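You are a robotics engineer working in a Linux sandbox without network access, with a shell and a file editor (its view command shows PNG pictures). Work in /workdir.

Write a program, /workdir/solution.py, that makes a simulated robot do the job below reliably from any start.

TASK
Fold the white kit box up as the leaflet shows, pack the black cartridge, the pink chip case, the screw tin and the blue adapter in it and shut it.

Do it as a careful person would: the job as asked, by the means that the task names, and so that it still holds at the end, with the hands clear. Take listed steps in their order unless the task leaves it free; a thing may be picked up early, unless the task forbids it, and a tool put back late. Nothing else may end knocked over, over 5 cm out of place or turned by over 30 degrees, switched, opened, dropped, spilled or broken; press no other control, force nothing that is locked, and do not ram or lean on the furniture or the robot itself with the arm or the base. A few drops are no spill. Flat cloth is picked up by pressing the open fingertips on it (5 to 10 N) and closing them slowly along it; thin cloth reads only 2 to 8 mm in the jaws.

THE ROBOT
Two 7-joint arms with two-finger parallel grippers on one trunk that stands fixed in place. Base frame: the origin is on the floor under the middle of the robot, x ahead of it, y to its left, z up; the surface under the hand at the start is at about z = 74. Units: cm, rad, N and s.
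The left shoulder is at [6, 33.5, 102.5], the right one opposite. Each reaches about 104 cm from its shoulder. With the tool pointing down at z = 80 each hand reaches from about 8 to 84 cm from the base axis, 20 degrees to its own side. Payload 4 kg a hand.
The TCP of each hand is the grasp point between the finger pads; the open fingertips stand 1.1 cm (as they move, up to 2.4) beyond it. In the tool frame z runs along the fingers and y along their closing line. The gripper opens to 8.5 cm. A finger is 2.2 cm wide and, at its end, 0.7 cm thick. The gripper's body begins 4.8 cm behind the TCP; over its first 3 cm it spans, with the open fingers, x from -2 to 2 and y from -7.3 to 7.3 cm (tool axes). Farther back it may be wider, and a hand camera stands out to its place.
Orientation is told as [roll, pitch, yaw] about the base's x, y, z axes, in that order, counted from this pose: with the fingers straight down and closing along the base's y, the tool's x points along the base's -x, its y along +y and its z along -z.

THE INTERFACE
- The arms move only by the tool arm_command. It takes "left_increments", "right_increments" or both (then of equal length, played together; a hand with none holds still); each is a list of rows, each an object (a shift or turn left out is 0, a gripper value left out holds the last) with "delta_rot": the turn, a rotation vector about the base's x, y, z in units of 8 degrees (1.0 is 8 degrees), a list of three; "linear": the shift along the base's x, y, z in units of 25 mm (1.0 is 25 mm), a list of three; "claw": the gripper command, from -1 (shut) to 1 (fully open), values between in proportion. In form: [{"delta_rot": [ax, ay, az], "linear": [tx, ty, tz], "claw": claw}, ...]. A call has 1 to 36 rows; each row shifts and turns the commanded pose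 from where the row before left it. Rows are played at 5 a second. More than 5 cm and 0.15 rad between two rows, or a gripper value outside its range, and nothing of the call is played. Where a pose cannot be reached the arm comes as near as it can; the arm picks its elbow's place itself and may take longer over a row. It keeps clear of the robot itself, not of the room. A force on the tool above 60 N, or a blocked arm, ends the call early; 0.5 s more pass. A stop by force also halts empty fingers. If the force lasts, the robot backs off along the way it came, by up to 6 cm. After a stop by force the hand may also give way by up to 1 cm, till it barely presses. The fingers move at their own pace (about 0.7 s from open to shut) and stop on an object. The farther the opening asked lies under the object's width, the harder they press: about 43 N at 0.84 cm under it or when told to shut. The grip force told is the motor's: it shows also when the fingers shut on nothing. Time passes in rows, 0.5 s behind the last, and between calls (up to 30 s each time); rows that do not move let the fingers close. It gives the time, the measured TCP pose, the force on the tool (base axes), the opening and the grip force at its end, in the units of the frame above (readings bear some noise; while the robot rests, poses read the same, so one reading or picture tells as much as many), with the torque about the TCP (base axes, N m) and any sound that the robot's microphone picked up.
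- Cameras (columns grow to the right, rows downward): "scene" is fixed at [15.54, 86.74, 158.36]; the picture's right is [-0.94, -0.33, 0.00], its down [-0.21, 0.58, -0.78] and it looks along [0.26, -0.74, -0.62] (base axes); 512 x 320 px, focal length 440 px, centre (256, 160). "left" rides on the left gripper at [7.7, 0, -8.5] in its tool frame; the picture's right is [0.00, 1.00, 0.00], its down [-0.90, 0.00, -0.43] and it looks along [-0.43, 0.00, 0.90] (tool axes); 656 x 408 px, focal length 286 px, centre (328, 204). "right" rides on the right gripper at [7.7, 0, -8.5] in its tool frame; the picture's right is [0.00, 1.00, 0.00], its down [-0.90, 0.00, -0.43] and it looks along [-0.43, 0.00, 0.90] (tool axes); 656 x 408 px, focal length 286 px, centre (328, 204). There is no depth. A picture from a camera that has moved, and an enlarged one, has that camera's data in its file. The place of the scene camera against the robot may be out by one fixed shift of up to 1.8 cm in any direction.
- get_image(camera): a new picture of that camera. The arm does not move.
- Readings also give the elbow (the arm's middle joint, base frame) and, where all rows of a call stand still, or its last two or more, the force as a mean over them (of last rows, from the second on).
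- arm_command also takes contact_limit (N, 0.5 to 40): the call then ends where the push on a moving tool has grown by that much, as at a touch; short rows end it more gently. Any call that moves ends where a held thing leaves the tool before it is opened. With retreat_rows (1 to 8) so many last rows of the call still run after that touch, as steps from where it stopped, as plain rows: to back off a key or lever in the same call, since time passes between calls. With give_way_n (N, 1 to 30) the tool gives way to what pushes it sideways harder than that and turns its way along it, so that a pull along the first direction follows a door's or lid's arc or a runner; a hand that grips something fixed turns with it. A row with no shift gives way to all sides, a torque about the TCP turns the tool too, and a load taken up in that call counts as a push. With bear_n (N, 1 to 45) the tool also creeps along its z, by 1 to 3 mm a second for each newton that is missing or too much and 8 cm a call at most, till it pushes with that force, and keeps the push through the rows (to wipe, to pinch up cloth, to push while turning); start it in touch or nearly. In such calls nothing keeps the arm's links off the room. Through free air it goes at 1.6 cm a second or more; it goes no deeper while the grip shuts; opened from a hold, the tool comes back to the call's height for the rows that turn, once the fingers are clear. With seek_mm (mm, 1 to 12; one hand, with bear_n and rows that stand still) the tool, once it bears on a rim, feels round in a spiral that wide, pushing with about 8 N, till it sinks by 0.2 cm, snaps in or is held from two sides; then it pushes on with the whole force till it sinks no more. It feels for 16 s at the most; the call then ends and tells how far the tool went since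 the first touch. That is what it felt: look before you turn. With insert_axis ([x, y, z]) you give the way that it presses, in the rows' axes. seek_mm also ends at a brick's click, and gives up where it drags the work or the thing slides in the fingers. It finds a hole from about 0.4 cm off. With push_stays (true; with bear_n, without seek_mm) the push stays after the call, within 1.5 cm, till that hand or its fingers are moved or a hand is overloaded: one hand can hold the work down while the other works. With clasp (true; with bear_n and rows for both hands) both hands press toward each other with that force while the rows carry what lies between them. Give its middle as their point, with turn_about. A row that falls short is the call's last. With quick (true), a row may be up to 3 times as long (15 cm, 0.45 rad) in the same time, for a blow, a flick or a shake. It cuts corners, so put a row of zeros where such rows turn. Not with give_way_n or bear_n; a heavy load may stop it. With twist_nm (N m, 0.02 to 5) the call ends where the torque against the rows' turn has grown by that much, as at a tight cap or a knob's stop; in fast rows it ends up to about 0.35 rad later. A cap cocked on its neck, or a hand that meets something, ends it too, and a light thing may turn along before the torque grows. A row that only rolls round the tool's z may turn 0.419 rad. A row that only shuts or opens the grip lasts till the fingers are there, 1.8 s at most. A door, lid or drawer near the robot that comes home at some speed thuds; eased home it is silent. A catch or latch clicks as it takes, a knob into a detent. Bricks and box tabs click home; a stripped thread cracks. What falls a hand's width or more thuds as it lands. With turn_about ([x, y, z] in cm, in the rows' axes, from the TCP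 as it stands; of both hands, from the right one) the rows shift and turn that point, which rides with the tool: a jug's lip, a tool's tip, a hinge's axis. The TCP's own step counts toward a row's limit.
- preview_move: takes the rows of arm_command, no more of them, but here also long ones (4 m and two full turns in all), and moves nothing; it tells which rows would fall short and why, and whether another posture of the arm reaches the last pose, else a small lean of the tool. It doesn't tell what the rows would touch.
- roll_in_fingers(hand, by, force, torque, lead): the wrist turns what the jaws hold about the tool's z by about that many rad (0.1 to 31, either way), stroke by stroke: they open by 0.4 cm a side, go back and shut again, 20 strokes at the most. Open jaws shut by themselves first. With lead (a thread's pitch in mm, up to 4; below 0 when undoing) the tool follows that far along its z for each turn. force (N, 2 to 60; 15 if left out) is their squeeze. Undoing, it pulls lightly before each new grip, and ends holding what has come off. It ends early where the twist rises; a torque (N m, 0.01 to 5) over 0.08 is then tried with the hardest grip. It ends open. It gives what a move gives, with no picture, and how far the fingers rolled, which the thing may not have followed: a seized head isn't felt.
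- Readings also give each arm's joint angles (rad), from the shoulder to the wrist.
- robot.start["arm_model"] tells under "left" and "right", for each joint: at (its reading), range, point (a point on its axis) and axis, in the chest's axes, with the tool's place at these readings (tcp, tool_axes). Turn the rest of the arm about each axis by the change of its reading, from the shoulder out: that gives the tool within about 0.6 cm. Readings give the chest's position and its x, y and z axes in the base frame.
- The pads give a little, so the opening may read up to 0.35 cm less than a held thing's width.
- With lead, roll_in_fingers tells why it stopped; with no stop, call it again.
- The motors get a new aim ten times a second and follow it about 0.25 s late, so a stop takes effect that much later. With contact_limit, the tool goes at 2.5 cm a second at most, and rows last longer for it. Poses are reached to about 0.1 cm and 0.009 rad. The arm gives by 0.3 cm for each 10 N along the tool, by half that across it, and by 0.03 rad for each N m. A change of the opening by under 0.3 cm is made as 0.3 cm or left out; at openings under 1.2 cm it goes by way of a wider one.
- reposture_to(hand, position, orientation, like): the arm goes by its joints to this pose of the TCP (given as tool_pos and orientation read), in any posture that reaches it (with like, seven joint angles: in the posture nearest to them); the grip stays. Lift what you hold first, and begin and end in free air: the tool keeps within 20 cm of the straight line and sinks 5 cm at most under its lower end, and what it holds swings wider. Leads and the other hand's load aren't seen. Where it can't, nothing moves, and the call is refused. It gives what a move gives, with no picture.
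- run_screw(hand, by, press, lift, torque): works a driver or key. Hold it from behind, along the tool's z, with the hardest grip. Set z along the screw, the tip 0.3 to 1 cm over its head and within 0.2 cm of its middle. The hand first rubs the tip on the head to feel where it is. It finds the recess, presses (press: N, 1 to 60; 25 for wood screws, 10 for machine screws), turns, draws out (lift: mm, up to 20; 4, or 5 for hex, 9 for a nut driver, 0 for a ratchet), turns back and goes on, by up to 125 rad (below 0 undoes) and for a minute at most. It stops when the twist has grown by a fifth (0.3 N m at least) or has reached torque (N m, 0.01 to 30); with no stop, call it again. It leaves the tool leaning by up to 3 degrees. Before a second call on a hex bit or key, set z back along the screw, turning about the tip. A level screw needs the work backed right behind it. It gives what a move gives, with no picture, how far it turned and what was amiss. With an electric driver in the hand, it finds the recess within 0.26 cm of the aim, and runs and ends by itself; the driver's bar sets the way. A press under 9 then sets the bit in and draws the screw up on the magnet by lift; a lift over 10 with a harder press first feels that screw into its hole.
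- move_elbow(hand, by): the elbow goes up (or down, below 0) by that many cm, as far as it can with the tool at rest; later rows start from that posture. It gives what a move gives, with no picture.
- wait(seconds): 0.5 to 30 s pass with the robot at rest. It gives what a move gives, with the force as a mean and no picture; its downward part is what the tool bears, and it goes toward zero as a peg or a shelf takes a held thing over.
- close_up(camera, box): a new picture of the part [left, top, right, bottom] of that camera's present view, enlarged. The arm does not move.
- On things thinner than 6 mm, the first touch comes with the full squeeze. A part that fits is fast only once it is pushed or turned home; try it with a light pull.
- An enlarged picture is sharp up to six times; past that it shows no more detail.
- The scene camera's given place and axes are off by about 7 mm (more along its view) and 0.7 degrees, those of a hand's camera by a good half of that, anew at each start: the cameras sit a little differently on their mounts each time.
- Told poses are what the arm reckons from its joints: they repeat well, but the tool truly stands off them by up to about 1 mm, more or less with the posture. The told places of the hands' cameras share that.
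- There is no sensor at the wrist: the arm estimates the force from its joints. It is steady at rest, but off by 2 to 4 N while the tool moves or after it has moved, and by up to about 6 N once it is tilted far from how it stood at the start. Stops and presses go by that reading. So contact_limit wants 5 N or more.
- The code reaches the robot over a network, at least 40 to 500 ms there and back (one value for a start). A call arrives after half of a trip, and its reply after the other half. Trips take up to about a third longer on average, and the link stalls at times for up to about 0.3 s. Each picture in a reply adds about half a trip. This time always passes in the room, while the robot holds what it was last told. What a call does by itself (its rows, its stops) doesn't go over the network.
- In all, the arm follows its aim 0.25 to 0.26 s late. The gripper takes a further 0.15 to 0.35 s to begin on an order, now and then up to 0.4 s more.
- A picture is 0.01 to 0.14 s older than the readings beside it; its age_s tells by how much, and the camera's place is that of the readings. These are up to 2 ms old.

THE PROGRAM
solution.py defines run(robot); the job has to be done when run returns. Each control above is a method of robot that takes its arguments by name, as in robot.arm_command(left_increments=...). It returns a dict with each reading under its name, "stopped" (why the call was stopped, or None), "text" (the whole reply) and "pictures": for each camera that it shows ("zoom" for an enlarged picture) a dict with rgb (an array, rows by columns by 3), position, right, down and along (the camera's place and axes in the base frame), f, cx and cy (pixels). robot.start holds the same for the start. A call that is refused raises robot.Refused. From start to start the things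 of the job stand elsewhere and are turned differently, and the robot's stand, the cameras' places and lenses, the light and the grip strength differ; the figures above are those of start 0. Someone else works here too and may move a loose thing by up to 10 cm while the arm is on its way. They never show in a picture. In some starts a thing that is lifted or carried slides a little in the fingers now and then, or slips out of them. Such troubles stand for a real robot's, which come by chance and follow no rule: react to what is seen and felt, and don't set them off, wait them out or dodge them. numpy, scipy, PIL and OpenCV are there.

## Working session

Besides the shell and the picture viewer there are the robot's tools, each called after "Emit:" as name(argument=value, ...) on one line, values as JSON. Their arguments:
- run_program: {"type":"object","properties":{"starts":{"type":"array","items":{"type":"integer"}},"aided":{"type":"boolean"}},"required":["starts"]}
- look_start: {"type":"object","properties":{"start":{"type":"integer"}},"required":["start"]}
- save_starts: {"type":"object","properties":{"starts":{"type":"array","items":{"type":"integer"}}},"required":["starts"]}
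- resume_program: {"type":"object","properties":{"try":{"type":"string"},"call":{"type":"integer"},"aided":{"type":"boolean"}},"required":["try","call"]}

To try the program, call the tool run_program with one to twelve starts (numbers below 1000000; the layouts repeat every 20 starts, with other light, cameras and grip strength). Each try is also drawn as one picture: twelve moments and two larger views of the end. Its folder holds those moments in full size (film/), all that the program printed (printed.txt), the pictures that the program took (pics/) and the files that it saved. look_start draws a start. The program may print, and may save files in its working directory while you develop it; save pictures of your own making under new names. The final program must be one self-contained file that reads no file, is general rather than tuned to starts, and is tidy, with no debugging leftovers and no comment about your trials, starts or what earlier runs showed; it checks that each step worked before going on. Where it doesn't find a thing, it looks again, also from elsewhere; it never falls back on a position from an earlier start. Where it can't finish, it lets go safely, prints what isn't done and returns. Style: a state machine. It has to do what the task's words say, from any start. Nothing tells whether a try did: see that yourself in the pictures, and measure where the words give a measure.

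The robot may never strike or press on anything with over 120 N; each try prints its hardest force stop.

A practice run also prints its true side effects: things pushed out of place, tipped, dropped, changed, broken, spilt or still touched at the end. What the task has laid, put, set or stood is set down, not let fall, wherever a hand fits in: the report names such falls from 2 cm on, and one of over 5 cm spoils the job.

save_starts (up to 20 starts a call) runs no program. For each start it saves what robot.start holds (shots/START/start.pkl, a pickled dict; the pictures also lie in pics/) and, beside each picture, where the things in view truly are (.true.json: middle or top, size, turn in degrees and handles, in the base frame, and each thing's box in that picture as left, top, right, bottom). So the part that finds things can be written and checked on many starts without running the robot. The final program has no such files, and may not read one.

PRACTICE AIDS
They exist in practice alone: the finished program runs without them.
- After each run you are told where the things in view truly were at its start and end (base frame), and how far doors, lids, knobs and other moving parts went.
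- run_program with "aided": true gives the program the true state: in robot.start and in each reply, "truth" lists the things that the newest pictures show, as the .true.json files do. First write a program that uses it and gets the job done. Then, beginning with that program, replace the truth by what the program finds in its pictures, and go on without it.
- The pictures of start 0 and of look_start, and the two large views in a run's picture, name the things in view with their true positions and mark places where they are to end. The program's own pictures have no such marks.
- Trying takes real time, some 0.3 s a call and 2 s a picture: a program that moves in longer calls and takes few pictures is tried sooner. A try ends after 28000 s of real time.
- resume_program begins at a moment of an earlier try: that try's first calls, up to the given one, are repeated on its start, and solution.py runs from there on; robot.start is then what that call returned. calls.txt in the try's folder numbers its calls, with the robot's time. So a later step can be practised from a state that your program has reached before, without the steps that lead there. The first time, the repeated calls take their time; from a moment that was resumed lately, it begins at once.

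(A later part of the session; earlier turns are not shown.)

```bash
cd /workdir; cat src/7_job.py; cat src/3_box.py
```

```text
# ------------------------------------------------------------------------------------- the job

class Job:
    """The state machine. Each state does its step and names the next; `decide` goes by what is seen."""

    ATTEMPTS = {'move a part aside': 10, 'fold a side': 7, 'fold ears': 6, 'roll the front wall': 4, 'slide the box': 6,
                'fold a wing': 6, 'fold the flap': 4, 'raise the lid': 4, 'pack a part': 16, 'shut the lid': 4,
                'survey': 12}
    # For each step: the lines that have to be in reach, and where the fingers need room.
    NEEDS = {'fold a side': ((), SIDE_FINGER_AREA), 'fold ears': (TRAY_LINES, []),
             'roll the front wall': (TRAY_LINES[2:], FRONT_FINGER_AREA), 'fold a wing': (LID_LINES, LID_FINGER_AREA),
             'fold the flap': (LID_LINES[2:], LID_FINGER_AREA), 'raise the lid': (LID_LINES[3:], LID_FINGER_AREA),
             'pack a part': (LID_LINES[4:], []), 'shut the lid': (LID_LINES[5:], [])}

    def __init__(self, robot):
        self.arms = Arms(robot)
        self.box = Box()
        self.eyes = Eyes(robot, self.arms, self.box)
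        self.parts = self.eyes.parts
        self.plan = Planner(self.arms, self.box, self.parts, self.eyes.table)
        self.subject = None         # the panel, side, part or goal that the present state works on
        self.held = None            # (hand, part, width) while a part is in the fingers
        self.tried = dict.fromkeys([*self.ATTEMPTS, *PARTS], 0)
        self.states = {'survey': self.survey, 'decide': self.decide,
                       'move a part aside': self.move_aside, 'fold a side': self.fold_side, 'fold ears': self.fold_ears,
                       'roll the front wall': self.roll_front_wall, 'slide the box': self.slide_box,
                       'fold a wing': self.fold_wing, 'fold the flap': self.fold_flap, 'raise the lid': self.raise_lid,
                       'pack a part': self.pack, 'shut the lid': self.shut}

    def run(self):
        state = 'survey'
        while state != 'done':
            if state in self.ATTEMPTS:
                self.tried[state] += 1
                if self.tried[state] > self.ATTEMPTS[state]:
                    return self.give_up(state)
            try:
                state = self.states[state]()
            except Trouble as trouble:
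                print(f'{state}: {trouble}')
                state = 'survey'
        self.arms.lift(HIGH_HOVER)
        print('The box is folded, packed and shut.')

    # ---- what is seen, and what follows from it

    @property
    def height(self):
        return HIGH_HOVER if self.box.top() > HOVER - 3 else HOVER

    def packed(self, name):
        return name in self.parts and self.box.holds(self.parts[name])

    def survey(self):
        """At the start, and after any trouble: free the hands and look at everything anew."""
        self.let_go()
        self.eyes.survey()
        return 'decide'

    def next_step(self):
        """The first step of the leaflet that is still to be done, and its subject."""
        angle, box = self.box.angle, self.box
        if not box.front_locked():
            for side in HANDS:
                if angle[side + ' side'] < 70:
                    return 'fold a side', side
            for side in HANDS[::-1]:
                if min(angle[side + ' front ear'], angle[side + ' back ear']) < 68:
                    return 'fold ears', side
            return 'roll the front wall', None
        if box.lid_down():
            for side in HANDS:
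                if angle[side + ' lid wing'] < 82:
                    return 'fold a wing', side
            if angle['lid flap'] < 36:
                return 'fold the flap', None
        if angle['back wall'] < 38:
            return 'raise the lid', None
        for name in PARTS:
            if not self.packed(name):
                return 'pack a part', name
        return 'done' if box.is_shut() else 'shut the lid', None

    def decide(self):
        """Choose the next step, but first make room for it and bring the box within reach."""
        state, self.subject = self.next_step()
        if state == 'done':
            return state
        lines, finger_area = self.NEEDS[state]
        goal = self.plan.box_pose(lines, finger_area)
        blocking = [name for name in self.parts if self.plan.in_the_way(name, goal, finger_area)]
        if state == 'pack a part' and self.subject in self.parts:
            costs = [self.plan.grip(self.subject, self.plan.gates(), packing)[0] for packing in (True, False)]
            blocking += [self.subject] * int(costs[0] > max(costs[1] + 1, 4))
        if blocking:
            self.subject = blocking[0], goal
            return 'move a part aside'
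        if length(goal - self.box.pose) > 0:
            self.subject = goal
            return 'slide the box'
        return state

    def confirm(self, pose, shift=1.5):
        """Look whether the box still lies where it was taken to be."""
        self.eyes.look()
        if length(self.box.pose[:2] - pose[:2]) > shift or abs(wrap(self.box.pose[2] - pose[2])) > 4 * shift:
            raise Trouble('the box is no longer where it was')

    # ---- folding

    def stance_for(self, name):
        return Stance(self.arms, self.box, name, self.plan.pusher(name))

    def take_stance(self, name, pusher_at, holder_at, lean, force, pusher_z=0.0):
        stance = self.stance_for(name)
        stance.approach(pusher_at, holder_at)
        if name == 'front wall':
            self.arms.swing_elbow_out(stance.holder)
        self.confirm(stance.frame)
        stance.descend((pusher_at, max(pusher_z, 1.0)), (holder_at, 1.8, lean))
        stance.bear_down(force, None if pusher_z else pusher_at)
        self.confirm(stance.frame, 1.0)
        return stance

    def leave(self, stance, expected, height=HOVER + 3):
        """Lift both hands and look at the creases that have been worked on."""
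        stance.withdraw(height)
        self.eyes.look(expected)
        return 'decide'

    def fold(self, name, size, holder, over, dwell, expected):
        stance = self.take_stance(name, size + 1, *holder)
        stance.fold(size, self.box.angle[name], over, dwell)
        return self.leave(stance, expected)

    def fold_side(self):
        side = self.subject
        expected = {side + ' side': 82, side + ' front ear': -10, side + ' back ear': -10}
        return self.fold(side + ' side', SIDE_HEIGHT, (-8.2, 25, 28), over=157, dwell=4.0, expected=expected)

    def fold_ears(self):
        side = self.subject
        stance = self.take_stance(side + ' ears', 3.0, -8.2, 25, 22, pusher_z=6.0)
        for end, ear in ((SIDE[side], ' front ear'), (-SIDE[side], ' back ear')):
            if self.box.angle[side + ear] < 68:
                stance.fold_ear(end, self.box.angle[side + ' side'])
        return self.leave(stance, {side + ' side': 80, side + ' front ear': 82, side + ' back ear': 82})

    def roll_front_wall(self):
        stance = self.take_stance('front wall', FLOOR_U + WALL + WALL_TOP + INNER_WALL + 1, -3.5, 20, 28)
        if self.box.angle['wall top'] + self.box.angle['inner wall'] > 80:
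            stance.right_front_wall()
        else:
            if self.box.front_edge_height() < 1.3:
                stance.crease_wall_top()
            stance.curl_front_wall()
        stance.lock_front_wall()
        return self.leave(stance, LOCKED)

    def fold_wing(self):
        wing = self.subject + ' lid wing'
        return self.fold(wing, WING, (-8.5, 20, 24), over=172, dwell=3.0, expected={wing: 94})

    def fold_flap(self):
        """The flap is creased only lightly: its spring against the front wall keeps the lid shut."""
        return self.fold('lid flap', FLAP, (-8.5, 20, 24), over=102, dwell=0.2, expected={'lid flap': 51})

    def raise_lid(self):
        stance = self.stance_for('lid')
        stance.approach(FLAP_U + 3.4, -6.85)
        self.confirm(stance.frame)
        stance.descend((FLAP_U + 3.4, 1.0), (-6.85, 6.1, 30))
        stance.brace()
        stance.raise_lid()
        stance.release_brace()
        return self.leave(stance, {'back wall': 47, 'lid': 36}, HIGH_HOVER)

    def shut(self):
        stance = self.stance_for('shutting')
        stance.approach(17, -8, HIGH_HOVER)
        self.confirm(stance.frame)
        stance.descend((14.5, 4.6, 35), (-6.85, 6.1, 30))
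        stance.brace()
        self.confirm(stance.frame, 1.0)
        stance.bring_lid_over(self.box.angle['back wall'], self.box.angle['lid'])
        stance.release_brace()
        stance.roll_lid(72)
        self.box.angle.update({'back wall': 90, 'lid': 72, 'left back ear': 90, 'right back ear': 90})
        self.confirm(stance.frame)
        stance.tuck_flap(min(self.box.angle['lid flap'], 54))
        self.box.angle['lid flap'] = 90
        self.eyes.look({'lid': 83})
        if self.box.angle['lid'] < 76:
            raise Trouble('the flap has not gone in')
        stance.press_lid()
        return self.leave(stance, {'back wall': 89, 'lid': 92}, HIGH_HOVER)

    def slide_box(self):
        """Take the box by a standing wall and slide it over the table."""
        arms, start = self.arms, self.box.pose.copy()
        hand, path, gap = self.plan.slide(self.subject)
        arms.travel({hand: altered(path[0], z=self.height)}, self.height, start[1])
        self.confirm(start, 0.8)
        arms.make_way(hand, path)
        arms.lower({hand: path[0]})
        arms.set_gap(hand, gap)
        try:
            arms.move({hand: [altered(pose, gap=gap) for pose in path]}, step=1.0, turn=2.5, dwell=0.4)
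        finally:
            turn = arms.pose[hand][3] - path[0][3]
            self.eyes.move_box(np.r_[placed([*arms.pose[hand][:2], turn], start[:2] - path[0][:2]), start[2] + wrap(turn)])
        arms.set_gap(hand, path[-1][5])
        return self.look_back(hand)

    # ---- the parts

    def aim(self, hand, name, grip):
        """Look at a part from close by and set the grip on it."""
        self.eyes.look()
        if name not in self.eyes.in_sight:
            raise Trouble(f'the {name} is not in sight')
        aimed = follow_part(grip, name, self.parts[name])
        if length(aimed[:2] - grip[:2]) > 2 or abs(wrap(aimed[3] - grip[3])) > 15:
            raise Trouble(f'the {name} is no longer where it was')
        return aimed

    def pick(self, name, goals, for_packing):
        """Go to a part, look at it once more from close by, take it and bring it low over the table to one of the goals."""
        arms, height = self.arms, self.height
        _, hand, grip, width = self.plan.grip(name, goals, for_packing)
        arms.travel({hand: altered(grip, z=height)}, height, self.box.pose[1])
        arms.move({hand: [altered(grip, z=7.0)]}, dwell=0.2)
        grip = self.aim(hand, name, grip)
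        arms.lower({hand: altered(grip, z=grip[2] + 2.2)})
        grip = self.aim(hand, name, grip)
        arms.lower({hand: grip})
        arms.set_gap(hand, width - 1.0)
        way = self.plan.way(name, hand, arms.pose[hand], goals, self.plan.obstacles(name))[1]
        self.held = hand, name, width
        del self.parts[name]
        picture = self.eyes.hold_picture(hand, name)
        self.carry(way)
        return hand, picture

    def carry(self, path):
        hand, name, width = self.held
        if self.arms.gap(hand) > width - 0.6:
            self.arms.make_way(hand, path)
            self.arms.move({hand: path}, step=2.0, dwell=0.2)
        if abs(self.arms.gap(hand) - width + 0.1) > 0.4:
            raise Trouble(f'the {name} is not in the fingers')

    def set_down(self):
        """Lower what is held until it bears, open the fingers a little and draw them out."""
        arms, (hand, name, width) = self.arms, self.held
        pose = arms.pose[hand]
        if arms.gap(hand) > width - 0.6:
            self.parts[name] = np.r_[pose[:2], pose[3] + 90 * (width > PARTS[name][0][0])]
            lowest = GRIP_HEIGHT + FINGER * abs(sin(pose[4])) + CARD * self.packed(name) - 0.2
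            arms.move({hand: [altered(pose, z=lowest)]}, step=0.5, dwell=0.2, touch=8, exact=False)
            arms.set_gap(hand, max(arms.gap(hand), width) + 0.8)
        self.held = None
        arms.move({hand: [altered(arms.pose[hand], z=max(arms.pose[hand][2], 3.5))]}, step=1.0, exact=False)

    def move_aside(self):
        name, goal = self.subject
        hand, _ = self.pick(name, [self.plan.parking(name, goal)], False)
        self.set_down()
        return self.look_back(hand)

    def pack(self):
        name, arms, box = self.subject, self.arms, self.box
        if name not in self.parts:
            print(f'The {name} is not in sight.')
            return 'survey'
        hand, picture = self.pick(name, self.plan.gates(), True)
        gate = arms.pose[hand]
        turn = arms.roll_to(hand, altered(gate, azimuth=box.pose[2] + 180))
        self.carry([altered(gate, azimuth=gate[3] + share * turn) for share in (0.5, 1)])
        self.confirm(box.pose.copy(), 3)
        self.tried[name] += 1
        if self.eyes.has_slid(hand, name, picture) and self.tried[name] < 4:
            raise Trouble(f'the {name} has slid in the fingers')
        slot = self.plan.slot(name)
        over = altered(arms.pose[hand], z=GRIP_HEIGHT + FRONT_RIM[1] + 0.38)
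        self.carry([over, altered(over, x=slot[0], y=slot[1], azimuth=box.pose[2] + 180)])
        self.confirm(box.pose.copy(), 0.7)
        self.set_down()
        return self.look_back(hand)

    def look_back(self, hand):
        self.arms.lift(self.height, [hand])
        self.eyes.look()
        return 'decide'

    # ---- the end

    def let_go(self):
        """Set down whatever a hand holds, and open a hand that is shut on the box."""
        if self.held:
            self.set_down()
        for hand in HANDS:
            if 0 < self.arms.pose[hand][5] < 1:
                self.arms.set_gap(hand, 3.0)

    def give_up(self, state):
        try:
            self.let_go()
            self.arms.lift(HIGH_HOVER)
        except Trouble as trouble:
            print(f'The hands could not be drawn back: {trouble}')
        if self.box.pose is None:
            print('Not done: the box was not found, so nothing is folded, packed or shut.')
            return
        missing = [name for name in PARTS if not self.packed(name)]
        print(f"Not done: gave up at '{state}'. The next step would be to {self.next_step()[0]}; "
              f"not packed: {', '.join(missing) or 'nothing'}; the lid is {'' if self.box.is_shut() else 'not '}shut.")


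def run(robot):
    Job(robot).run()
# ------------------------------------------------------------------------------------- the box

CARD = 0.3              # thickness of the card
WALL = 4.3              # from a wall's foot crease to its top crease
FLOOR_U, FLOOR_V = 7.41, 8.65
SIDE_HEIGHT = 4.35
EAR_U = 7.06
WALL_TOP, INNER_WALL = 0.69, 4.15
LID, LID_V = 13.81, 8.22
WING, FLAP = 3.5, 3.44
FLAP_U = FLOOR_U + WALL + LID
FRONT_RIM = (-7.06, 4.6)    # u and height of the finished front wall's top


def mirrored(outline):
    return [(u, -v) for u, v in outline[::-1]]


def symmetric(outline):
    return outline + mirrored(outline)


def make_panels():
    """name: (parent, point on its crease, crease axis, outline), all as they lie in the flat blank."""
    panels = {
        'floor': (None, (0, 0), (0, 1), symmetric([(7.41, 8.65), (-7.41, 8.65)])),
        'front wall': ('floor', (-7.41, 0), (0, 1), symmetric([(-7.41, 8.9), (-11.71, 8.9)])),
        'wall top': ('front wall', (-11.71, 0), (0, 1), symmetric([(-11.71, 8.45), (-12.4, 8.45)])),
        'inner wall': ('wall top', (-12.4, 0), (0, 1), symmetric([(-12.4, 8.45), (-16.55, 8.2)])),
        'back wall': ('floor', (7.41, 0), (0, -1), symmetric([(11.71, 8.72), (7.41, 8.72)])),
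        'lid': ('back wall', (11.71, 0), (0, -1), symmetric([(25.52, 8.25), (11.71, 8.25)])),
        'lid flap': ('lid', (25.52, 0), (0, -1), symmetric([(28.95, 6.6), (25.52, 7.8)]))}
    for side in HANDS:
        sign = SIDE[side]
        flip = list if sign > 0 else mirrored
        panels[side + ' side'] = ('floor', (0, sign * FLOOR_V), (sign, 0),
                                  flip([(-7.06, 8.65), (7.06, 8.65), (7.06, 13.0), (-7.06, 13.0)]))
        panels[side + ' front ear'] = (side + ' side', (-EAR_U, 0), (0, 1), flip(
            [(-7.06, 9.0), (-7.06, 12.85), (-10.7, 12.85), (-12.7, 11.85), (-12.7, 9.0)]))
        panels[side + ' back ear'] = (side + ' side', (EAR_U, 0), (0, -1), flip(
            [(7.06, 9.0), (12.15, 9.0), (12.15, 11.85), (10.15, 12.85), (7.06, 12.85)]))
        panels[side + ' lid wing'] = ('lid', (0, sign * LID_V), (sign, 0), flip(
            [(12.35, 8.22), (24.95, 8.22), (23.55, 11.72), (16.3, 11.72), (14.0, 10.5), (13.1, 9.75), (12.5, 8.95)]))
    return panels


PANELS = make_panels()
CREASES = list(PANELS)[1:]
LOCKED = {'left side': 90, 'right side': 90, 'left front ear': 90, 'right front ear': 90,
          'front wall': 89, 'wall top': 88, 'inner wall': 91}


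def panel_frames(angle):
    """name: (rotation, shift) that take a panel from its place in the blank to its place in the box."""
    frames = {}
    for name, (parent, point, axis, _) in PANELS.items():
        outer, shift = frames[parent] if parent else (np.eye(3), np.array([0, 0, CARD / 2]))
        cross = np.array([[0, 0, axis[1]], [0, 0, -axis[0]], [-axis[1], axis[0], 0]])
        turn = np.eye(3) + sin(angle[name]) * cross + (1 - cos(angle[name])) * cross @ cross
        point = np.array([*point, 0.0])
        frames[name] = outer @ turn, shift + outer @ (point - turn @ point)
    return frames


def along_path(corners, spacing):
    """Points on the straight lines through these corners, at most `spacing` apart."""
    corners = np.asarray(corners, float)
    legs = [np.linspace(a, b, int(length((b - a)[:3]) / spacing) + 1, endpoint=False) for a, b in zip(corners, corners[1:])]
    return np.concatenate(legs + [corners[-1:]])


class Box:
    """What is known of the box: its pose (x, y, turn) and the angle of each crease."""

    def __init__(self, pose=None, angle=()):
        self.pose = pose
        self.angle = {**dict.fromkeys(PANELS, 0.0), **dict(angle)}

    def points(self):
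        """Points on the edges of all panels, in the box frame."""
        return np.concatenate([along_path(PANELS[name][3] + PANELS[name][3][:1], 0.8) @ turn[:, :2].T + shift
                               for name, (turn, shift) in panel_frames(self.angle).items()])

    def top(self):
        return self.points()[:, 2].max()

    def holds(self, part):
        return bool(self.front_locked() and np.all(np.abs(local(self.pose, part)) < [6.5, 8]))

    def front_edge_height(self):
        slopes = np.cumsum([self.angle[name] for name in ('front wall', 'wall top', 'inner wall')])
        return sin(slopes) @ [WALL, WALL_TOP, INNER_WALL] + 4 * (slopes[-1] > 90)

    def front_locked(self):
        return self.angle['front wall'] > 80 and self.angle['wall top'] + self.angle['inner wall'] > 165

    def lid_down(self):
        return self.angle['back wall'] + self.angle['lid'] < 30

    def is_shut(self):
        return self.angle['back wall'] > 82 and self.angle['back wall'] + self.angle['lid'] > 174


def lid_point(back, lid, reach):
    """(u, z) on the lid's outer face, `reach` from its crease, at these angles of back wall and lid."""
    crease = np.array([FLOOR_U, CARD / 2]) + WALL * heading(back)
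    return crease + reach * heading(back + lid) + CARD / 2 * heading(back + lid - 90)


def flap_point(lid, flap, reach):
    """(u, z) on the flap's outer face, `reach` from its crease, while the back wall stands."""
    crease = np.array([FLOOR_U, CARD / 2 + WALL]) + LID * heading(90 + lid)
    return crease + reach * heading(90 + lid + flap) + CARD / 2 * heading(lid + flap)


def curl_point(front, curl, reach):
    """(-u, z) of a finger's lower edge that bears on the inner wall, `reach` from its crease.

    `front` is the front wall's angle, and `curl` how much further the inner wall is turned.
    """
    inner = front + curl
    crease = (np.array([FLOOR_U, CARD / 2]) + WALL * heading(front)
              + WALL_TOP * heading(front + min(90, 0.7 * curl)) + CARD / 2 * heading(inner - 90))
    point, edge = crease + reach * heading(inner), crease + INNER_WALL * heading(inner)
    return max(point[0], edge[0]), point[1]


# The parts: width (across which they are gripped), length, height, and their place (u, v) in the box.
PARTS = {'black cartridge': ((4.6, 5.8, 1.8), (-2.5, 3.0)),
         'pink chip case': ((3.8, 5.6, 2.0), (3.4, -3.5)),
         'screw tin': ((4.4, 4.4, 2.1), (3.5, 3.1)),
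         'blue adapter': ((3.4, 5.4, 1.7), (-2.8, -3.6))}
ROUND_PART = 'screw tin'
GRIP_HEIGHT = 0.5       # of the fingertips above a part's foot
```

```bash
cd /workdir; cat src/5_plan.py
```

```text
# ------------------------------------------------------------------------------------ planning

HOVER = 12.0            # fingertips travel at this height while the lid is down
HIGH_HOVER = 22.0       # and at this one while it is up
ARM_ROOM = 12.0         # between the middle lines of the two arms

# A job for both hands on one line: the line's origin (u, v) and direction in the box frame, then pairs of
# poses (distance along the line, height, lean, distance to its left) of the pushing hand and of the holding one.
LINES = {'front wall': ((0, 0, 180), [((18.7, HOVER, 0), (-4.6, HOVER, 0)), ((19.5, 0, 0), (-4.6, 0, 20)),
                                      ((12, 5, 0), (-4.6, 0, 20)), ((3.2, 2, 0), (-4.6, 0, 20)),
                                      ((7, HOVER, 0), (-4.6, HOVER, 20))]),
         'lid flap': ((FLAP_U, 0, 0), [((5.6, HOVER, 0), (-9.6, HOVER, 0)), ((5.8, 0, 0), (-9.6, 0, 20)),
                                       ((0, 2, 0), (-9.6, 0, 20))]),
         'lid': ((0, 0, 0), [((30, HOVER, 0), (-8, HOVER, 0)), ((30, 0, 0), (-7.8, 4, 30)), ((15.5, 2, 35), (-7.8, 4, 30)),
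                             ((15.3, 12, 25), (-7.8, 4, 30))]),
         'shutting': ((0, 0, 0), [((18, HIGH_HOVER, 0), (-9, HIGH_HOVER, 0)), ((15.4, 4, 35), (-7.8, 4, 30)),
                                  ((7.5, 5, 10), (-7, 5, 0))])}
for _side in HANDS:
    _foot = (0, SIDE[_side] * FLOOR_V, SIDE[_side] * 90)
    LINES[_side + ' side'] = (_foot, [((6.5, HOVER, 0), (-9.3, HOVER, 0)), ((6.6, 0, 0), (-9.2, 0, 25)),
                                      ((-1.5, 2, 0), (-9.2, 0, 25))])
    LINES[_side + ' ears'] = (_foot, [((4.1, HOVER, 0), (-9.3, HOVER, 0))] + [
        ((along, z, 8, end * across), (-9.2, 0, 25)) for end in (1, -1) for along, z, across in ((3.4, 8, 10.3), (1, 1.4, 11.4),
                                                                                                 (-3.9, 1.4, 8))])
    LINES[_side + ' lid wing'] = ((20, SIDE[_side] * LID_V, SIDE[_side] * 90), [
        ((5.6, HOVER, 0), (-9.6, HOVER, 0)), ((5.8, 0, 0), (-9.6, 0, 20)), ((-1.5, 1, 0), (-9.6, 0, 20))])
TRAY_LINES = ('left ears', 'right ears', 'front wall')
LID_LINES = ('left lid wing', 'right lid wing', 'lid flap', 'lid', 'packing', 'shutting')
GATES = [(-2.5, 14.5), (-2.5, -14.5), (-13.0, 0.0)]     # where a part may be lifted to go over a wall

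# Areas are lists of rectangles (u from, u to, half width).
TRAY_AREA = [(-11, 13, 10.3)]
LID_AREA = [(12, 25, 12.5), (25, 29.5, 8.5)]
BLANK_AREA = [(-17.5, 13, 13.5)] + LID_AREA
SIDE_FINGER_AREA = [(-1.8, 1.8, 16.6)]
FRONT_FINGER_AREA = [(-20.3, -16, 2)]
LID_FINGER_AREA = [(5, 15, 12.5), (18.2, 21.8, 15.4), (29, 33, 2.2)]
HAND_AREA = [(-6, 1, 18), (29, 36, 4)]      # to be kept clear of things that are not the job's


def line_pose(box_pose, line, along, z, lean=0.0, across=0.0, facing=0.0):
    """The pose of a shut hand on a line, its camera standing out along it (or back, with facing 180)."""
    box_pose = np.asarray(box_pose, float)
    point = placed(box_pose, placed(line, (along, across, z)))
    azimuth = box_pose[..., 2] + line[2] + facing
    return np.concatenate([point, np.stack([azimuth, lean + 0 * azimuth, 0 * azimuth], -1)], -1)


def footprint(box):
    return TRAY_AREA + LID_AREA * int(box.lid_down()) if box.front_locked() else BLANK_AREA


def area_points(area, spacing=2.0):
    grids = [np.meshgrid(np.linspace(first, last, int((last - first) / spacing) + 2),
                         np.linspace(-half, half, int(2 * half / spacing) + 2)) for first, last, half in area]
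    return np.concatenate([np.stack(grid, -1).reshape(-1, 2) for grid in grids])


def area_distance(area, points):
    """From points (u, v) to the nearest of an area's rectangles."""
    u, v = points[..., 0], np.abs(points[..., 1])
    return np.min([np.hypot(np.maximum(np.maximum(first - u, u - last), 0), np.maximum(v - half, 0))
                   for first, last, half in area], 0)


def part_outline(name, pose):
    """Points round a part's top; its pose's turn is the direction of its length."""
    width, size, height = PARTS[name][0]
    ring = heading(np.arange(0, 361, 45.0))
    if name != ROUND_PART:
        ring = np.round(ring)
    return placed(pose, along_path(np.c_[ring * [size / 2, width / 2], np.full(9, height)], 1.0))


def clearance(poses, points, held=0.0):
    """Least room between these points and an upright hand that comes down into each of these poses.

    `held` is the length of a part between the fingers.
    """
    poses = np.atleast_2d(poses)[:, None]
    x, y = np.moveaxis(local(poses[..., [0, 1, 3]], points), -1, 0)
    y, half, rise = np.abs(y), poses[..., 5] / 2, points[:, 2] - poses[..., 2]
    # from which height on, x from and to, half width
    solids = [(-0.1, -FINGER, FINGER, half + 1.3), (2.8, -2, 2, half + 2.3), (5.5, -2, 2, 7.3), (10, -5.3, 10.3, 4.6)]
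    solids += [(-0.7, -held / 2, held / 2, half + 0.45)] * (held > 0)
    room = [np.where(rise > z, np.maximum(np.maximum(first - x, x - last), y - wide), 99) for z, first, last, wide in solids]
    return np.min(room, (0, 2))


def follow_part(grip, name, part):
    """A planned grip, moved to where the part is now seen."""
    turn = 0 if name == ROUND_PART else wrap(part[2] - grip[3], 90)
    return altered(grip, x=part[0], y=part[1], azimuth=grip[3] + turn)


class Planner:
    """Chooses hands, grips, ways and places by what the arms can reach and by what stands about."""

    def __init__(self, arms, box, parts, table):
        self.arms, self.box, self.parts, self.table = arms, box, parts, table

    def effort(self, box_pose, name):
        """How awkward a job is with the left hand pushing, and with the right."""
        if name == 'packing':
            poses = np.array([line_pose(box_pose, (*slot, 180), 0, 6) for _, slot in PARTS.values()])
            return np.array([sum(self.arms.strain(hand, poses).max(0) for hand in HANDS)] * 2)
        line, pairs = LINES[name]
        costs = []
        for pusher in HANDS:
            holder = OTHER[pusher]
            poses = {hand: np.array([line_pose(box_pose, line, *key, facing=facing) for key in keys])
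                     for hand, keys, facing in zip((pusher, holder), zip(*pairs), (0, 180))}
            crossing = (wrist_of(poses['right'][1]) - wrist_of(poses['left'][1]))[..., 1]
            costs.append(sum(self.arms.strain(hand, poses[hand]).max(0) for hand in HANDS)
                         + 2 * np.maximum(ARM_ROOM - room_between(poses).min(0), 0)
                         + 0.2 * np.maximum(crossing - 4, 0) + 0.002 * crossing)
        return np.array(costs)

    def pusher(self, name):
        return HANDS[self.effort(self.box.pose, name).argmin()]

    def awkwardness(self, hand, poses):
        return np.max(self.arms.strain(hand, poses) + 0.05 * np.maximum(35 - roll_room(hand, poses), 0))

    def in_the_way(self, name, goal, finger_area):
        """Whether a loose part lies where the box slides to its goal, or where the fingers then work."""
        box, outline = self.box, part_outline(name, self.parts[name])

        def touches(area, pose):
            return area_distance(area, local(pose[..., None, :], outline)).min(-1) < 0.1
        slides = length(goal - box.pose) > 0
        passed = [touches(footprint(box), box.pose + share * (goal - box.pose)) & slides for share in (0.25, 0.5, 0.75, 1)]
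        return np.any(passed + [touches(area, goal) for area in [finger_area] if area], 0) & (not box.holds(self.parts[name]))

    def box_pose(self, lines, finger_area):
        """The pose nearest to the box's own in which these lines are in easy reach and have room."""
        box = self.box
        if all(self.effort(box.pose, name).min() < 1 for name in lines):
            return box.pose
        steps = np.meshgrid(np.arange(-21, 12.1, 1.5), np.arange(-22, 22.1, 2.0), np.arange(-84, 84.1, 7.0))
        steps = np.stack(steps, -1).reshape(-1, 3)
        goals = box.pose + steps
        stays = length(steps) == 0
        cost = 0.1 * length(steps[:, :2]) + 0.04 * np.abs(steps[:, 2]) - stays
        cost += 3 * sum(np.maximum(self.effort(goals, name).min(0) - 0.5 - 0.5 * stays, 0) for name in lines)
        feet = box.points()
        feet = feet[feet[:, 2] < 0.5][::6, :2]
        cost += 5 * np.maximum(self.table.front - placed(goals[:, None], feet)[..., 0].min(1), 0) * ~stays
        cost += sum(4.0 * self.in_the_way(name, goals, finger_area) for name in self.parts)
        best = np.union1d(np.argsort(cost)[:1500], np.flatnonzero(stays))
        covered = [(goals[best], footprint(box) + HAND_AREA[:1 + box.lid_down()] * int(box.front_locked())),
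                   (box.pose + steps[best] / 2, footprint(box))]
        cost = cost[best] + sum(0.7 * self.table.taken(placed(poses[:, None], area_points(area))).sum(1)
                                for poses, area in covered)
        cost, best = np.sort(cost)[:40], best[np.argsort(cost)[:40]]
        cost += [self.awkwardness(*self.slide(goal)[:2]) for goal in goals[best]] * ~stays[best]
        return goals[best[cost.argmin()]]

    def slide(self, goal):
        """The hand that takes the box by a wall, its poses on the way to the goal, and its opening when shut."""
        if self.box.front_locked():
            walls, gap = [(FRONT_RIM[0], 0, 90)], 0.85
        else:
            walls, gap = [(0, SIDE[side] * FLOOR_V, 0) for side in HANDS], 0.1
        poses = np.linspace(self.box.pose, goal, 6)
        options = [(hand, line_pose(poses, wall, 0, 2.6, facing=facing)) for hand, wall, facing in product(HANDS, walls, (0, 180))]
        hand, path = min(options, key=lambda option: self.awkwardness(*option) - 0.002 * SIDE[option[0]] * option[1][0, 1])
        path[:, 5] = 3.8
        return hand, path, gap

    def obstacles(self, name):
        """Points on all that stands near a part or the box, but for that part."""
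        box, things = self.box, self.table.things
        near = np.minimum(length(things[:, :2] - self.parts[name][:2]), length(things[:, :2] - box.pose[:2])) < 25
        return np.concatenate([placed(box.pose, box.points()), things[near]]
                              + [part_outline(other, part) for other, part in self.parts.items() if other != name])

    def way(self, name, hand, grip, goals, points):
        """The best way between these points on which a held part gets low over the table to one of the goals: (cost, poses)."""
        (u, v), pose = local(self.box.pose, grip), self.box.pose
        back = 36 if self.box.lid_down() else 21
        front = -14 if self.box.front_locked() else -23
        detours = [[]] + [detour for side in (1, -1) for detour in (
            [(u, 15 * side)], [(u, 20 * side)], [(back, 19 * side)], [(front, 15 * side)],
            [(back, v), (back, 19 * side)], [(front, v), (front, 15 * side)])]
        options = []
        for goal, detour, lift in product(goals, detours, (1.0, 2.7)):
            corners = [grip[:2]] + [placed(pose, corner) for corner in detour] + [goal]
            way = np.array([altered(grip, x=x, y=y, z=grip[2] + lift) for x, y in corners])
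            options.append((self.awkwardness(hand, way) + 0.02 * length(np.diff(corners, axis=0)).sum() + 0.2 * (lift - 1), way))
        best = np.inf, None
        for cost, way in sorted(options, key=lambda option: option[0]):
            if cost < best[0]:
                cost += 5 * max(0.8 - clearance(along_path(way, 2)[1:], points, PARTS[name][0][1]).min(), 0)
                best = min(best, (cost, way), key=lambda option: option[0])
        return best

    def gates(self):
        return placed(self.box.pose, GATES)

    def grip(self, name, goals, for_packing):
        """The best way to take a part that is to go to one of these goals: (cost, hand, pose, width gripped)."""
        box, part, size, points = self.box, self.parts[name], PARTS[name][0], self.obstacles(name)
        options = []
        for offset in range(0, 360, 30 if name == ROUND_PART else 180 if for_packing else 90):
            width = size[offset // 90 % 2]
            grips = [np.r_[part[:2], GRIP_HEIGHT, part[2] + offset, 0, width + spare] for spare in (2.2, 1.3)]
            rooms = np.minimum(clearance(grips, points), 0.6)
            for hand, lean in product(HANDS, (0,) if for_packing else (0, -15, -30, 15)):
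                grip = grips[rooms.argmax()] + [0, 0, FINGER * abs(sin(lean)), 0, lean, 0]
                cost = 10 * (0.6 - rooms.max()) + 0.1 * abs(lean) + 0.02 * max(SIDE[hand] * (box.pose[1] - part[1]), 0)
                cost += for_packing * (self.awkwardness(hand, line_pose(box.pose, (*PARTS[name][1], 180), 0, 6))
                                       + 0.001 * abs(wrap(grip[3] - box.pose[2] - 180)))
                options.append((cost, self.awkwardness(hand, grip), hand, grip, width))
        best = np.inf,
        for cost, least, hand, grip, width in sorted(options, key=lambda option: option[0] + option[1])[:10]:
            if cost + least < best[0]:
                cost += self.way(name, hand, altered(grip, gap=width - 0.9), goals, points)[0]
                best = min(best, (cost, hand, grip, width), key=lambda option: option[0])
        return best

    def slot(self, name):
        """The part's place in the box: its own, or the nearest one with room if that is taken."""
        (width, size, _), slot = PARTS[name]
        pose = self.box.pose
        spots = slot + np.stack(np.meshgrid(np.arange(-7, 7.1, 0.25), np.arange(-8, 8.1, 0.25)), -1).reshape(-1, 2)
        spots = spots[(np.abs(spots[:, 0] - 0.3) + size / 2 < 6.2) & (np.abs(spots[:, 1]) + width / 2 < 5.6)]
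        poses = np.c_[placed(pose, spots), np.tile([GRIP_HEIGHT + CARD, pose[2] + 180, 0, width], (len(spots), 1))]
        others = [part_outline(other, part) for other, part in self.parts.items() if other != name]
        room = clearance(poses, np.concatenate(others), size) if others else 1
        return poses[np.argmin(length(spots - slot) + 10 * np.maximum(0.6 - room, 0)), :2]

    def parking(self, name, goal):
        """The nearest free spot for a part, clear of the work that is still to come with the box at this goal."""
        box, part = self.box, self.parts[name]
        offsets = np.stack(np.meshgrid(*[np.arange(-30, 30.1, 1.0)] * 2), -1).reshape(-1, 2)
        spots = part[:2] + offsets
        fingers = LID_FINGER_AREA + (SIDE_FINGER_AREA + FRONT_FINGER_AREA) * (not box.front_locked())
        room = [area_distance(footprint(box), local(pose, spots)) for pose in np.linspace(box.pose, goal, 5)]
        room += [area_distance(fingers, local(goal, spots)), spots[:, 0] - self.table.front + 1]
        room += [length(spots - pose[:2]) - 5 for other, pose in self.parts.items() if other != name]
        cost = length(offsets) + 30 * np.maximum(4.5 - np.min(room, 0), 0)
        cost += 10 * self.table.taken(spots[:, None] + area_points([(-4, 4, 4)])).sum(1)
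        cost += 20 * (local(goal, spots)[:, 1] * local(box.pose, part)[1] < 0)
        cost += 10 * np.min([self.arms.strain(hand, np.c_[spots + [2, 0], np.zeros((len(spots), 4))]) for hand in HANDS], 0)
        return spots[cost.argmin()]
```

```bash
cd /workdir; sed -n 1,330p src/4_eyes.py
```

```text
# -------------------------------------------------------------------------------------- seeing

WOOD = (0.26, -0.40)    # usual log(red / green) and log(blue / green) of the table top
WORKPLACE = (57, 0), (45, 58)   # middle and half size of the part of the table that is searched
MARK_SPACING = 0.9      # of the marks along the box's edges
COLOURS = ('wood', 'pale', 'pink', 'maybe pink', 'red', 'blue')
TIN_RIM = 2.1 * heading(np.arange(0, 360, 10.0))
# The other parts' tops: half its length and width, its colour, and the same for its label.
TOPS = {'black cartridge': ((2.9, 2.3), None, (1.75, 1.95), 'red'),
        'pink chip case': ((2.8, 1.9), 'maybe pink', (1.15, 1.57), 'pale'),
        'blue adapter': ((2.1, 1.68), 'blue', (1.12, 1.37), 'pale')}


def ramp(value, zero, one):
    return np.clip((value - zero) / (one - zero), 0, 1)


def blurred(image, sigma):
    return cv2.GaussianBlur(image, (0, 0), sigma)


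def unit(vector):
    return vector / np.maximum(length(vector), 1e-9)[..., None]


def turned_left(vector):
    return np.stack([-vector[..., 1], vector[..., 0]], -1)


def doubled(direction):
    """A unit vector at twice its angle, which is the same for a line's two directions."""
    x, y = direction[..., 0], direction[..., 1]
    return np.stack([x * x - y * y, 2 * x * y], -1)


def sample(image, pixels):
    """The image's values at these (column, row) places; zero outside."""
    flat = pixels.reshape(-1, 2).astype(np.float32)
    grid = np.concatenate([flat, np.zeros((1000 - len(flat) % 1000, 2), np.float32)]).reshape(-1, 1000, 2)
    values = cv2.remap(image, grid, None, cv2.INTER_LINEAR)
    return values.reshape((-1,) + image.shape[2:])[:len(flat)].reshape(pixels.shape[:-1] + image.shape[2:])


def colour_slopes(shades):
    """How the colours change along the columns and along the rows."""
    return [cv2.Sobel(shades, cv2.CV_32F, *order, scale=1 / 8) for order in ((1, 0), (0, 1))]


def edge_energy(shades):
    """For each pixel the doubled direction across its edge, times the edge's energy, and that energy."""
    x, y = colour_slopes(shades)
    return np.dstack([(x * x - y * y).sum(2), (2 * x * y).sum(2), (x * x + y * y).sum(2)])


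def edge_field(energy, sigma, faint=0.018):
    """The doubled direction across the strongest edge within about `sigma` pixels; near zero without one."""
    near = blurred(energy, sigma)
    return near[..., :2] / (near[..., 2:] + faint ** 2 * (0.35 + 0.65 / sigma))


def thin_edges(energy):
    """The doubled direction across the sharp edges, on lines one pixel wide; less for faint edges."""
    across = np.sqrt(length(energy[..., :2]))
    slopes = 2000 * across[..., None] * heading(bearing(energy) / 2)
    lines = cv2.Canny(*np.moveaxis(slopes.astype(np.int16), 2, 0), 15, 25, L2gradient=True) > 0
    return unit(energy[..., :2]) * (lines * ramp(across - 0.8 * blurred(across, 2.5), 0.006, 0.02))[..., None]


def within(outline, points):
    """Whether points lie inside a convex outline."""
    corners = np.array(outline, float)
    normals = turned_left(np.roll(corners, -1, 0) - corners)
    sides = points @ normals.T - np.sum(corners * normals, 1)
    return np.all(sides > 0, -1) | np.all(sides < 0, -1)


def edge_marks(outline, spacing):
    """Points spread over the sides of an outline, and each side's direction."""
    points, directions = [], []
    for start, end in zip(np.array(outline, float), np.roll(outline, -1, 0)):
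        count = int(np.ceil(length(end - start) / spacing))
        points += [start + (end - start) * (k + 0.5) / count for k in range(count)]
        directions += [unit(end - start)] * count
    return np.array(points), np.array(directions)


def make_box_marks():
    """Points on both faces of all cut edges and creases: panel, place and direction in the blank, whether on a crease."""
    marks = []
    for index, (name, (parent, _, _, outline)) in enumerate(PANELS.items()):
        for point, direction in zip(*edge_marks(outline, MARK_SPACING)):
            inward = turned_left(direction) * (1 if within(outline, point + 0.01 * turned_left(direction)) else -1)
            beyond = [other for other, panel in PANELS.items() if within(panel[3], point - 0.03 * inward)]
            if beyond in ([], [parent]):
                marks += [(index, [*(point + face * inward * len(beyond)), face], [*direction, 0], bool(beyond))
                          for face in (CARD / 2, -CARD / 2)]
    return [np.array(column) for column in zip(*marks)]


MARK_PANEL, MARK_PLACE, MARK_DIRECTION, MARK_ON_CREASE = make_box_marks()


def box_marks(pose, angle):
    """Where the marks on the box's edges are in the base frame, and their directions."""
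    turns, shifts = (np.array(column)[MARK_PANEL] for column in zip(*panel_frames(angle).values()))
    return (placed(pose, np.einsum('nij,nj->ni', turns, MARK_PLACE) + shifts),
            placed(np.multiply(pose, [0, 0, 1]), np.einsum('nij,nj->ni', turns, MARK_DIRECTION)))


def box_solids(box):
    """The corners of those panels that stand up."""
    corners = [placed(box.pose, np.array(PANELS[name][3]) @ turn[:, :2].T + shift) for name, (turn, shift) in panel_frames(box.angle).items()]
    return [panel for panel in corners if panel[:, 2].max() > 2]


def hidden_by_box(box, eye, points):
    """Whether a panel lies between these points and the eye."""
    points, eye = np.c_[local(box.pose, points), points[:, 2]], np.r_[local(box.pose, eye), eye[2]]
    hidden = np.zeros(len(points), bool)
    for name, (turn, shift) in panel_frames(box.angle).items():
        start, ray = (points - shift) @ turn, (eye - points) @ turn
        share = (np.array([[0.1], [-0.1]]) - start[:, 2]) / (ray[:, 2] + 1e-9)
        hidden |= np.any((share > 0) & (share < 1) & within(PANELS[name][3], start[:, :2] + share[..., None] * ray[:, :2]), 0)
    return hidden


def part_marks(name, pose, floor=0.0):
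    """Points round a part's top and round its label in the base frame, and their directions."""
    corners = np.array([(1, 1), (-1, 1), (-1, -1), (1, -1)])
    outlines = [TIN_RIM] if name == ROUND_PART else [half * corners for half in TOPS[name][::2]]
    points, directions = (np.concatenate(column) for column in zip(*[edge_marks(outline, 0.45) for outline in outlines]))
    return (placed(pose, np.c_[points, np.full(len(points), floor + PARTS[name][0][2])]),
            placed(np.multiply(pose, [0, 0, 1]), np.c_[directions, np.zeros(len(points))]))


def hand_solids(arms, hand, own):
    """Corner points of convex solids that together cover a hand, as its `own` camera or the other one sees it."""
    half, tip = arms.gap(hand) / 2, tip_beyond_tcp(arms.gap(hand))
    point, axes = arms.tcp(hand)
    solids = [[(x * wide, side * y, z) for x in (-1, 1) for wide, y, z in section] for side in (-1, 1) for section in (
        [(1.5, half - 0.35, tip + 0.35), (1.5, half + 1.1, tip + 0.35), (1.5, half - 0.35, tip - 4.2), (1.2, half + 1.7, tip - 0.6),
         (1.2, half + 1.7, tip - 4.2)],
        [(1.5, half - 0.2, tip - 3.9), (1.5, half + 3.1, tip - 4.2), (2.2, 0.3, -7.5), (1.6, 6.8, -7.0)])]
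    if not own:
        solids += [[(x, y, z) for x in (-5, 10.5) for y in (-4.8, 4.8) for z in (-7.5, -34)]]
    return [point + np.array(solid) @ axes.T for solid in solids]


class View:
    """A picture from a hand's camera, with what is read from it."""

    def __init__(self, hand, picture, mount, wood):
        self.hand, self.mount = hand, mount
        self.eye = np.array(picture['position']) - [0, 0, TABLE]
        self.axes = np.array([picture['right'], picture['down'], picture['along']])
        self.focus, self.centre = picture['f'], np.array([picture['cx'], picture['cy']]) - 0.5
        red, green, blue = np.moveaxis(np.log(blurred(picture['rgb'].astype(np.float32), 0.7) + 8), 2, 0)
        self.tint = blurred(np.dstack([red - green, blue - green]), 0.7)
        light = (red + green + blue) / 3
        self.shades = np.dstack([np.log(np.exp(light) + 25), 1.2 * self.tint])
        self.energy = blurred(edge_energy(self.shades), 0.6)
        self.lines = thin_edges(self.energy)
        self.fields = {}
        self.clear = np.zeros(light.shape, np.float32)
        self.clear[4:-4, 4:-4] = 1
        self.light = light - np.percentile(light, 70)
        self.glare = ramp(np.exp(red) - 8, 244, 252)
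        self.balance(wood)

    def balance(self, wood):
        """Sort the pixels by their colour, as compared with the table's. In glare a thing may be redder than it shows."""
        a, b = np.moveaxis(self.tint - np.float32(wood), 2, 0)
        redder = a + 0.3 * self.glare
        pinks = [ramp(b, 0.1, 0.18) * ramp(r + b, 0.18, 0.28) * ramp(r, -0.16, -0.08) * ramp(self.light, -1.2, -0.9)
                 for r in (a, redder)]
        self.colours = dict(zip(COLOURS, (
            ramp(a, 0.15, 0.09) * ramp(redder, -0.15, -0.09) * ramp(np.abs(b), 0.19, 0.12) * ramp(self.light, -1.5, -1.2),
            ramp(b, 0.06, 0.14) * ramp(b, 0.58, 0.5) * ramp(a, 0, -0.06) * ramp(a, -0.46, -0.38) * ramp(self.light, -1.0, -0.7),
            *pinks, ramp(a, 0.14, 0.26) * ramp(a - b, -0.1, 0.05), ramp(b, 0.45, 0.55))))

    def in_camera(self, points):
        turn = Rotation.from_rotvec(np.radians(self.mount[3:])).as_matrix()
        return ((points - self.eye) @ self.axes.T - self.mount[:3]) @ turn

    def project(self, points):
        seen = self.in_camera(points)
        return self.centre + self.focus * seen[..., :2] / np.maximum(seen[..., 2:], 0.05)

    def clear_of(self, solids):
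        """The part of the picture that these solids leave free."""
        clear = self.clear.copy()
        for corners in solids:
            if self.in_camera(corners)[:, 2].min() > 0.5:
                cv2.fillConvexPoly(clear, cv2.convexHull(self.project(corners).astype(np.int32)), 0)
        return clear

    def shows(self, points):
        return (sample(self.clear, self.project(points)) > 0.99) & (self.in_camera(points)[..., 2] > 3)

    def overlooks(self, place):
        """Whether this place on the table is seen from near by and well from above."""
        return length(place[:2] - self.eye[:2]) < min(1.3 * self.eye[2], 35)

    def normals(self, points, directions):
        return unit(turned_left(self.project(points + 0.05 * directions) - self.project(points)))

    def evidence(self, points, directions, sigma):
        """Near 1 where the picture has an edge of this direction within about `sigma` pixels, else near 0."""
        if sigma not in self.fields:
            self.fields[sigma] = blurred(self.lines * self.clear[..., None], sigma) * 2.5 * sigma
        field = sample(self.fields[sigma], self.project(points))
        agreement = np.sum(field * doubled(self.normals(points, directions)), -1)
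        return np.clip(agreement, 0, 1)

    def shares(self, points, directions):
        """A weight for each mark such that a piece of an edge in the picture counts once, however many marks lie on it."""
        pixels = self.project(points).astype(np.float32)
        spans = self.project(points + MARK_SPACING * directions).astype(np.float32) - pixels
        size, along = length(spans), unit(spans)
        offsets = [axes @ pixels.T - np.sum(axes * pixels, 1)[:, None] for axes in (along, turned_left(along))]
        overlap = ramp(np.abs(offsets[0]), size[:, None] + 0.1, 0) * ramp(np.abs(offsets[1]), 5, 1.5) * (along @ along.T) ** 4
        return length(np.cross(directions, unit(points - self.eye))) / np.maximum(overlap.sum(1), 1)

    def nearest_edges(self, points, directions, reach):
        """For each point the normal in the picture, the pixel of the best edge within `reach`, and how clear it is."""
        pixels, normals = self.project(points), self.normals(points, directions)
        steps = np.arange(-2 * reach - 1, 2 * reach + 1.1, 0.5)
        energy = sample(self.energy, pixels[:, None] + steps[:, None] * normals[:, None])
        across = np.sqrt(np.maximum(np.sum(energy[..., :2] * doubled(normals)[:, None], -1), 0))
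        before, middle, after = across[:, :-2], across[:, 1:-1], across[:, 2:]
        merit = (middle >= np.maximum(before, after)) * middle / (middle + 0.03) * np.exp(-0.5 * (steps[1:-1] / reach) ** 2)
        best = np.arange(len(points)), merit.argmax(1)
        between = 0.25 * (after - before)[best] / np.maximum((2 * middle - before - after)[best], 1e-6)
        found = pixels + (steps[1:-1][best[1]] + np.clip(between, -0.25, 0.25))[:, None] * normals
        return normals, found, (merit[best] > 0) * ramp(middle[best], 0.008, 0.035)


class Map:
    """What the views show at one height over a part of the table, as seen from above."""

    def __init__(self, views, middle, half_size, cell, height, solids=()):
        steps = [np.arange(-half, half, cell) + centre for centre, half in zip(middle, half_size)]
        self.cell, self.points = cell, np.stack(np.meshgrid(*steps, indexing='ij'), -1)
        points = np.dstack([self.points, np.full(self.points.shape[:2], height)])
        total, weight = np.zeros(points.shape[:2] + (len(COLOURS) + 3,), np.float32), np.zeros(points.shape[:2], np.float32)
        for view in views:
            pixels, ray = view.project(points), view.eye - points
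            seen = (sample(view.clear_of(solids), pixels) > 0.99) & (view.in_camera(points)[..., 2] > 3)
            share = cv2.erode(seen.astype(np.float32), np.ones((5, 5))) * (ray[..., 2] / length(ray)) ** 3 / ray[..., 2]
            energy = edge_energy(blurred(sample(view.shades, pixels), 0.7))
            layers = [sample(view.colours[colour], pixels) for colour in COLOURS]
            total += share[..., None] * np.dstack(layers + [edge_field(energy, 1.3, 0.025)[..., ::-1] * [1, -1],
                                                            ramp(np.sqrt(blurred(energy[..., 2], 1.0)), 0.02, 0.06)])
            weight += share
        self.layers = dict(zip(COLOURS + ('skew edge', 'straight edge', 'busy'),
                               np.moveaxis(total / np.maximum(weight, 1e-9)[..., None], 2, 0)))
        self.layers['seen'] = (weight > 0).astype(np.float32)

    def mean(self, layer, offsets, factors=1.0):
        """For each cell the mean of a layer over these offsets from it, as far as they are seen."""
        cells = np.round(offsets[:, :2] / self.cell).astype(int)
        size = np.abs(cells).max()

        def total(image, weights):
            kernel = np.zeros((2 * size + 1,) * 2, np.float32)
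            np.add.at(kernel, tuple((cells + size).T), weights)
            return cv2.filter2D(image, -1, kernel, borderType=cv2.BORDER_CONSTANT)
        return total(self.layers[layer], factors) / np.maximum(total(self.layers['seen'], 1.0), 0.5 * len(cells))

    def mean_edge(self, offsets, directions):
        straight, skew = doubled(turned_left(directions[:, :2])).T
        return self.mean('straight edge', offsets, straight) + self.mean('skew edge', offsets, skew)

    def best(self, score, turns):
        """The five poses (x, y, turn), well apart, at which `score(turn)` is highest, each with its score."""
        scores = np.array([score(np.array([0, 0, turn])) for turn in turns])
        peaks, found = scores.max(0), []
        for _ in range(5):
            cell = np.unravel_index(peaks.argmax(), peaks.shape)
            found.append((np.r_[self.points[cell], turns[scores[:, cell[0], cell[1]].argmax()]], peaks[cell]))
            peaks[length(self.points - self.points[cell]) < 3] = 0
        return found

    def find_blank(self):
        outline, directions = (column[~MARK_ON_CREASE] for column in box_marks((0, 0, 0), Box().angle))
        spots = area_points([(-20, 32, 16)], 1.0)
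        inside = np.any([within(panel[3], spots) for panel in PANELS.values()], 0)
        return self.best(lambda pose: self.mean('pale', placed(pose, spots[inside])) - self.mean('wood', placed(pose, spots[inside]))
                         + 0.3 * self.mean('wood', placed(pose, spots[~inside]))
                         + self.mean_edge(placed(pose, outline), placed(pose, directions)), np.arange(-180, 180, 4.0))[0]

    def find_part(self, name):
        if name == ROUND_PART:
            return self.find_tin()
        top, colour, label, label_colour = TOPS[name]
        spots = area_points([(-top[0], top[0], top[1])], 0.2)
        on_label = np.all(np.abs(spots) < np.subtract(label, 0.15), 1)
        on_top = np.any(np.abs(spots) > np.add(label, 0.15), 1) & np.all(np.abs(spots) < np.subtract(top, 0.1), 1)
        zones = [(label_colour, on_label), ('busy', on_label)] + [(colour, on_top)] * bool(colour)

        def score(pose):
            likeness = np.prod([ramp(self.mean(layer, placed(pose, spots[zone])), 0.1, 0.7) for layer, zone in zones], 0)
            return likeness * self.mean_edge(*part_marks(name, pose))
        return self.best(score, np.arange(0, 180, 15.0))

    def find_tin(self):
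        """The tin mirrors the room, so it is known by its round rim, with print inside it and calm round about."""
        ring = heading(np.arange(0, 360, 10.0))
        coloured = sum(self.mean(colour, 1.8 * ring) for colour in ('pink', 'red', 'blue'))
        likeness = (ramp(self.mean('busy', 0.5 * ring), 0.1, 0.5) * ramp(coloured, 0.5, 0.2)
                    * ramp(self.mean('busy', 3.2 * ring), 1.0, 0.5) * ramp(self.mean('wood', 3.4 * ring), -0.6, 0.4))
        return self.best(lambda pose: likeness * self.mean_edge(*part_marks(ROUND_PART, pose)), [0.0])


class Match:
    """The marks on a thing's edges, as they are placed by some values that are adjusted to a few views."""

    def __init__(self, views, box):
        self.views, self.box = views, box

    def marks(self):
        return box_marks(self.box.pose, self.box.angle)

    def visible(self, view, points, chosen=True):
        shown = chosen & view.shows(points)
        shown[shown] = ~hidden_by_box(self.box, view.eye, points[shown])
        return shown

    def tally(self, sigma=1.5):
        """How many marks are found on the pictures' edges, and how many should be."""
```

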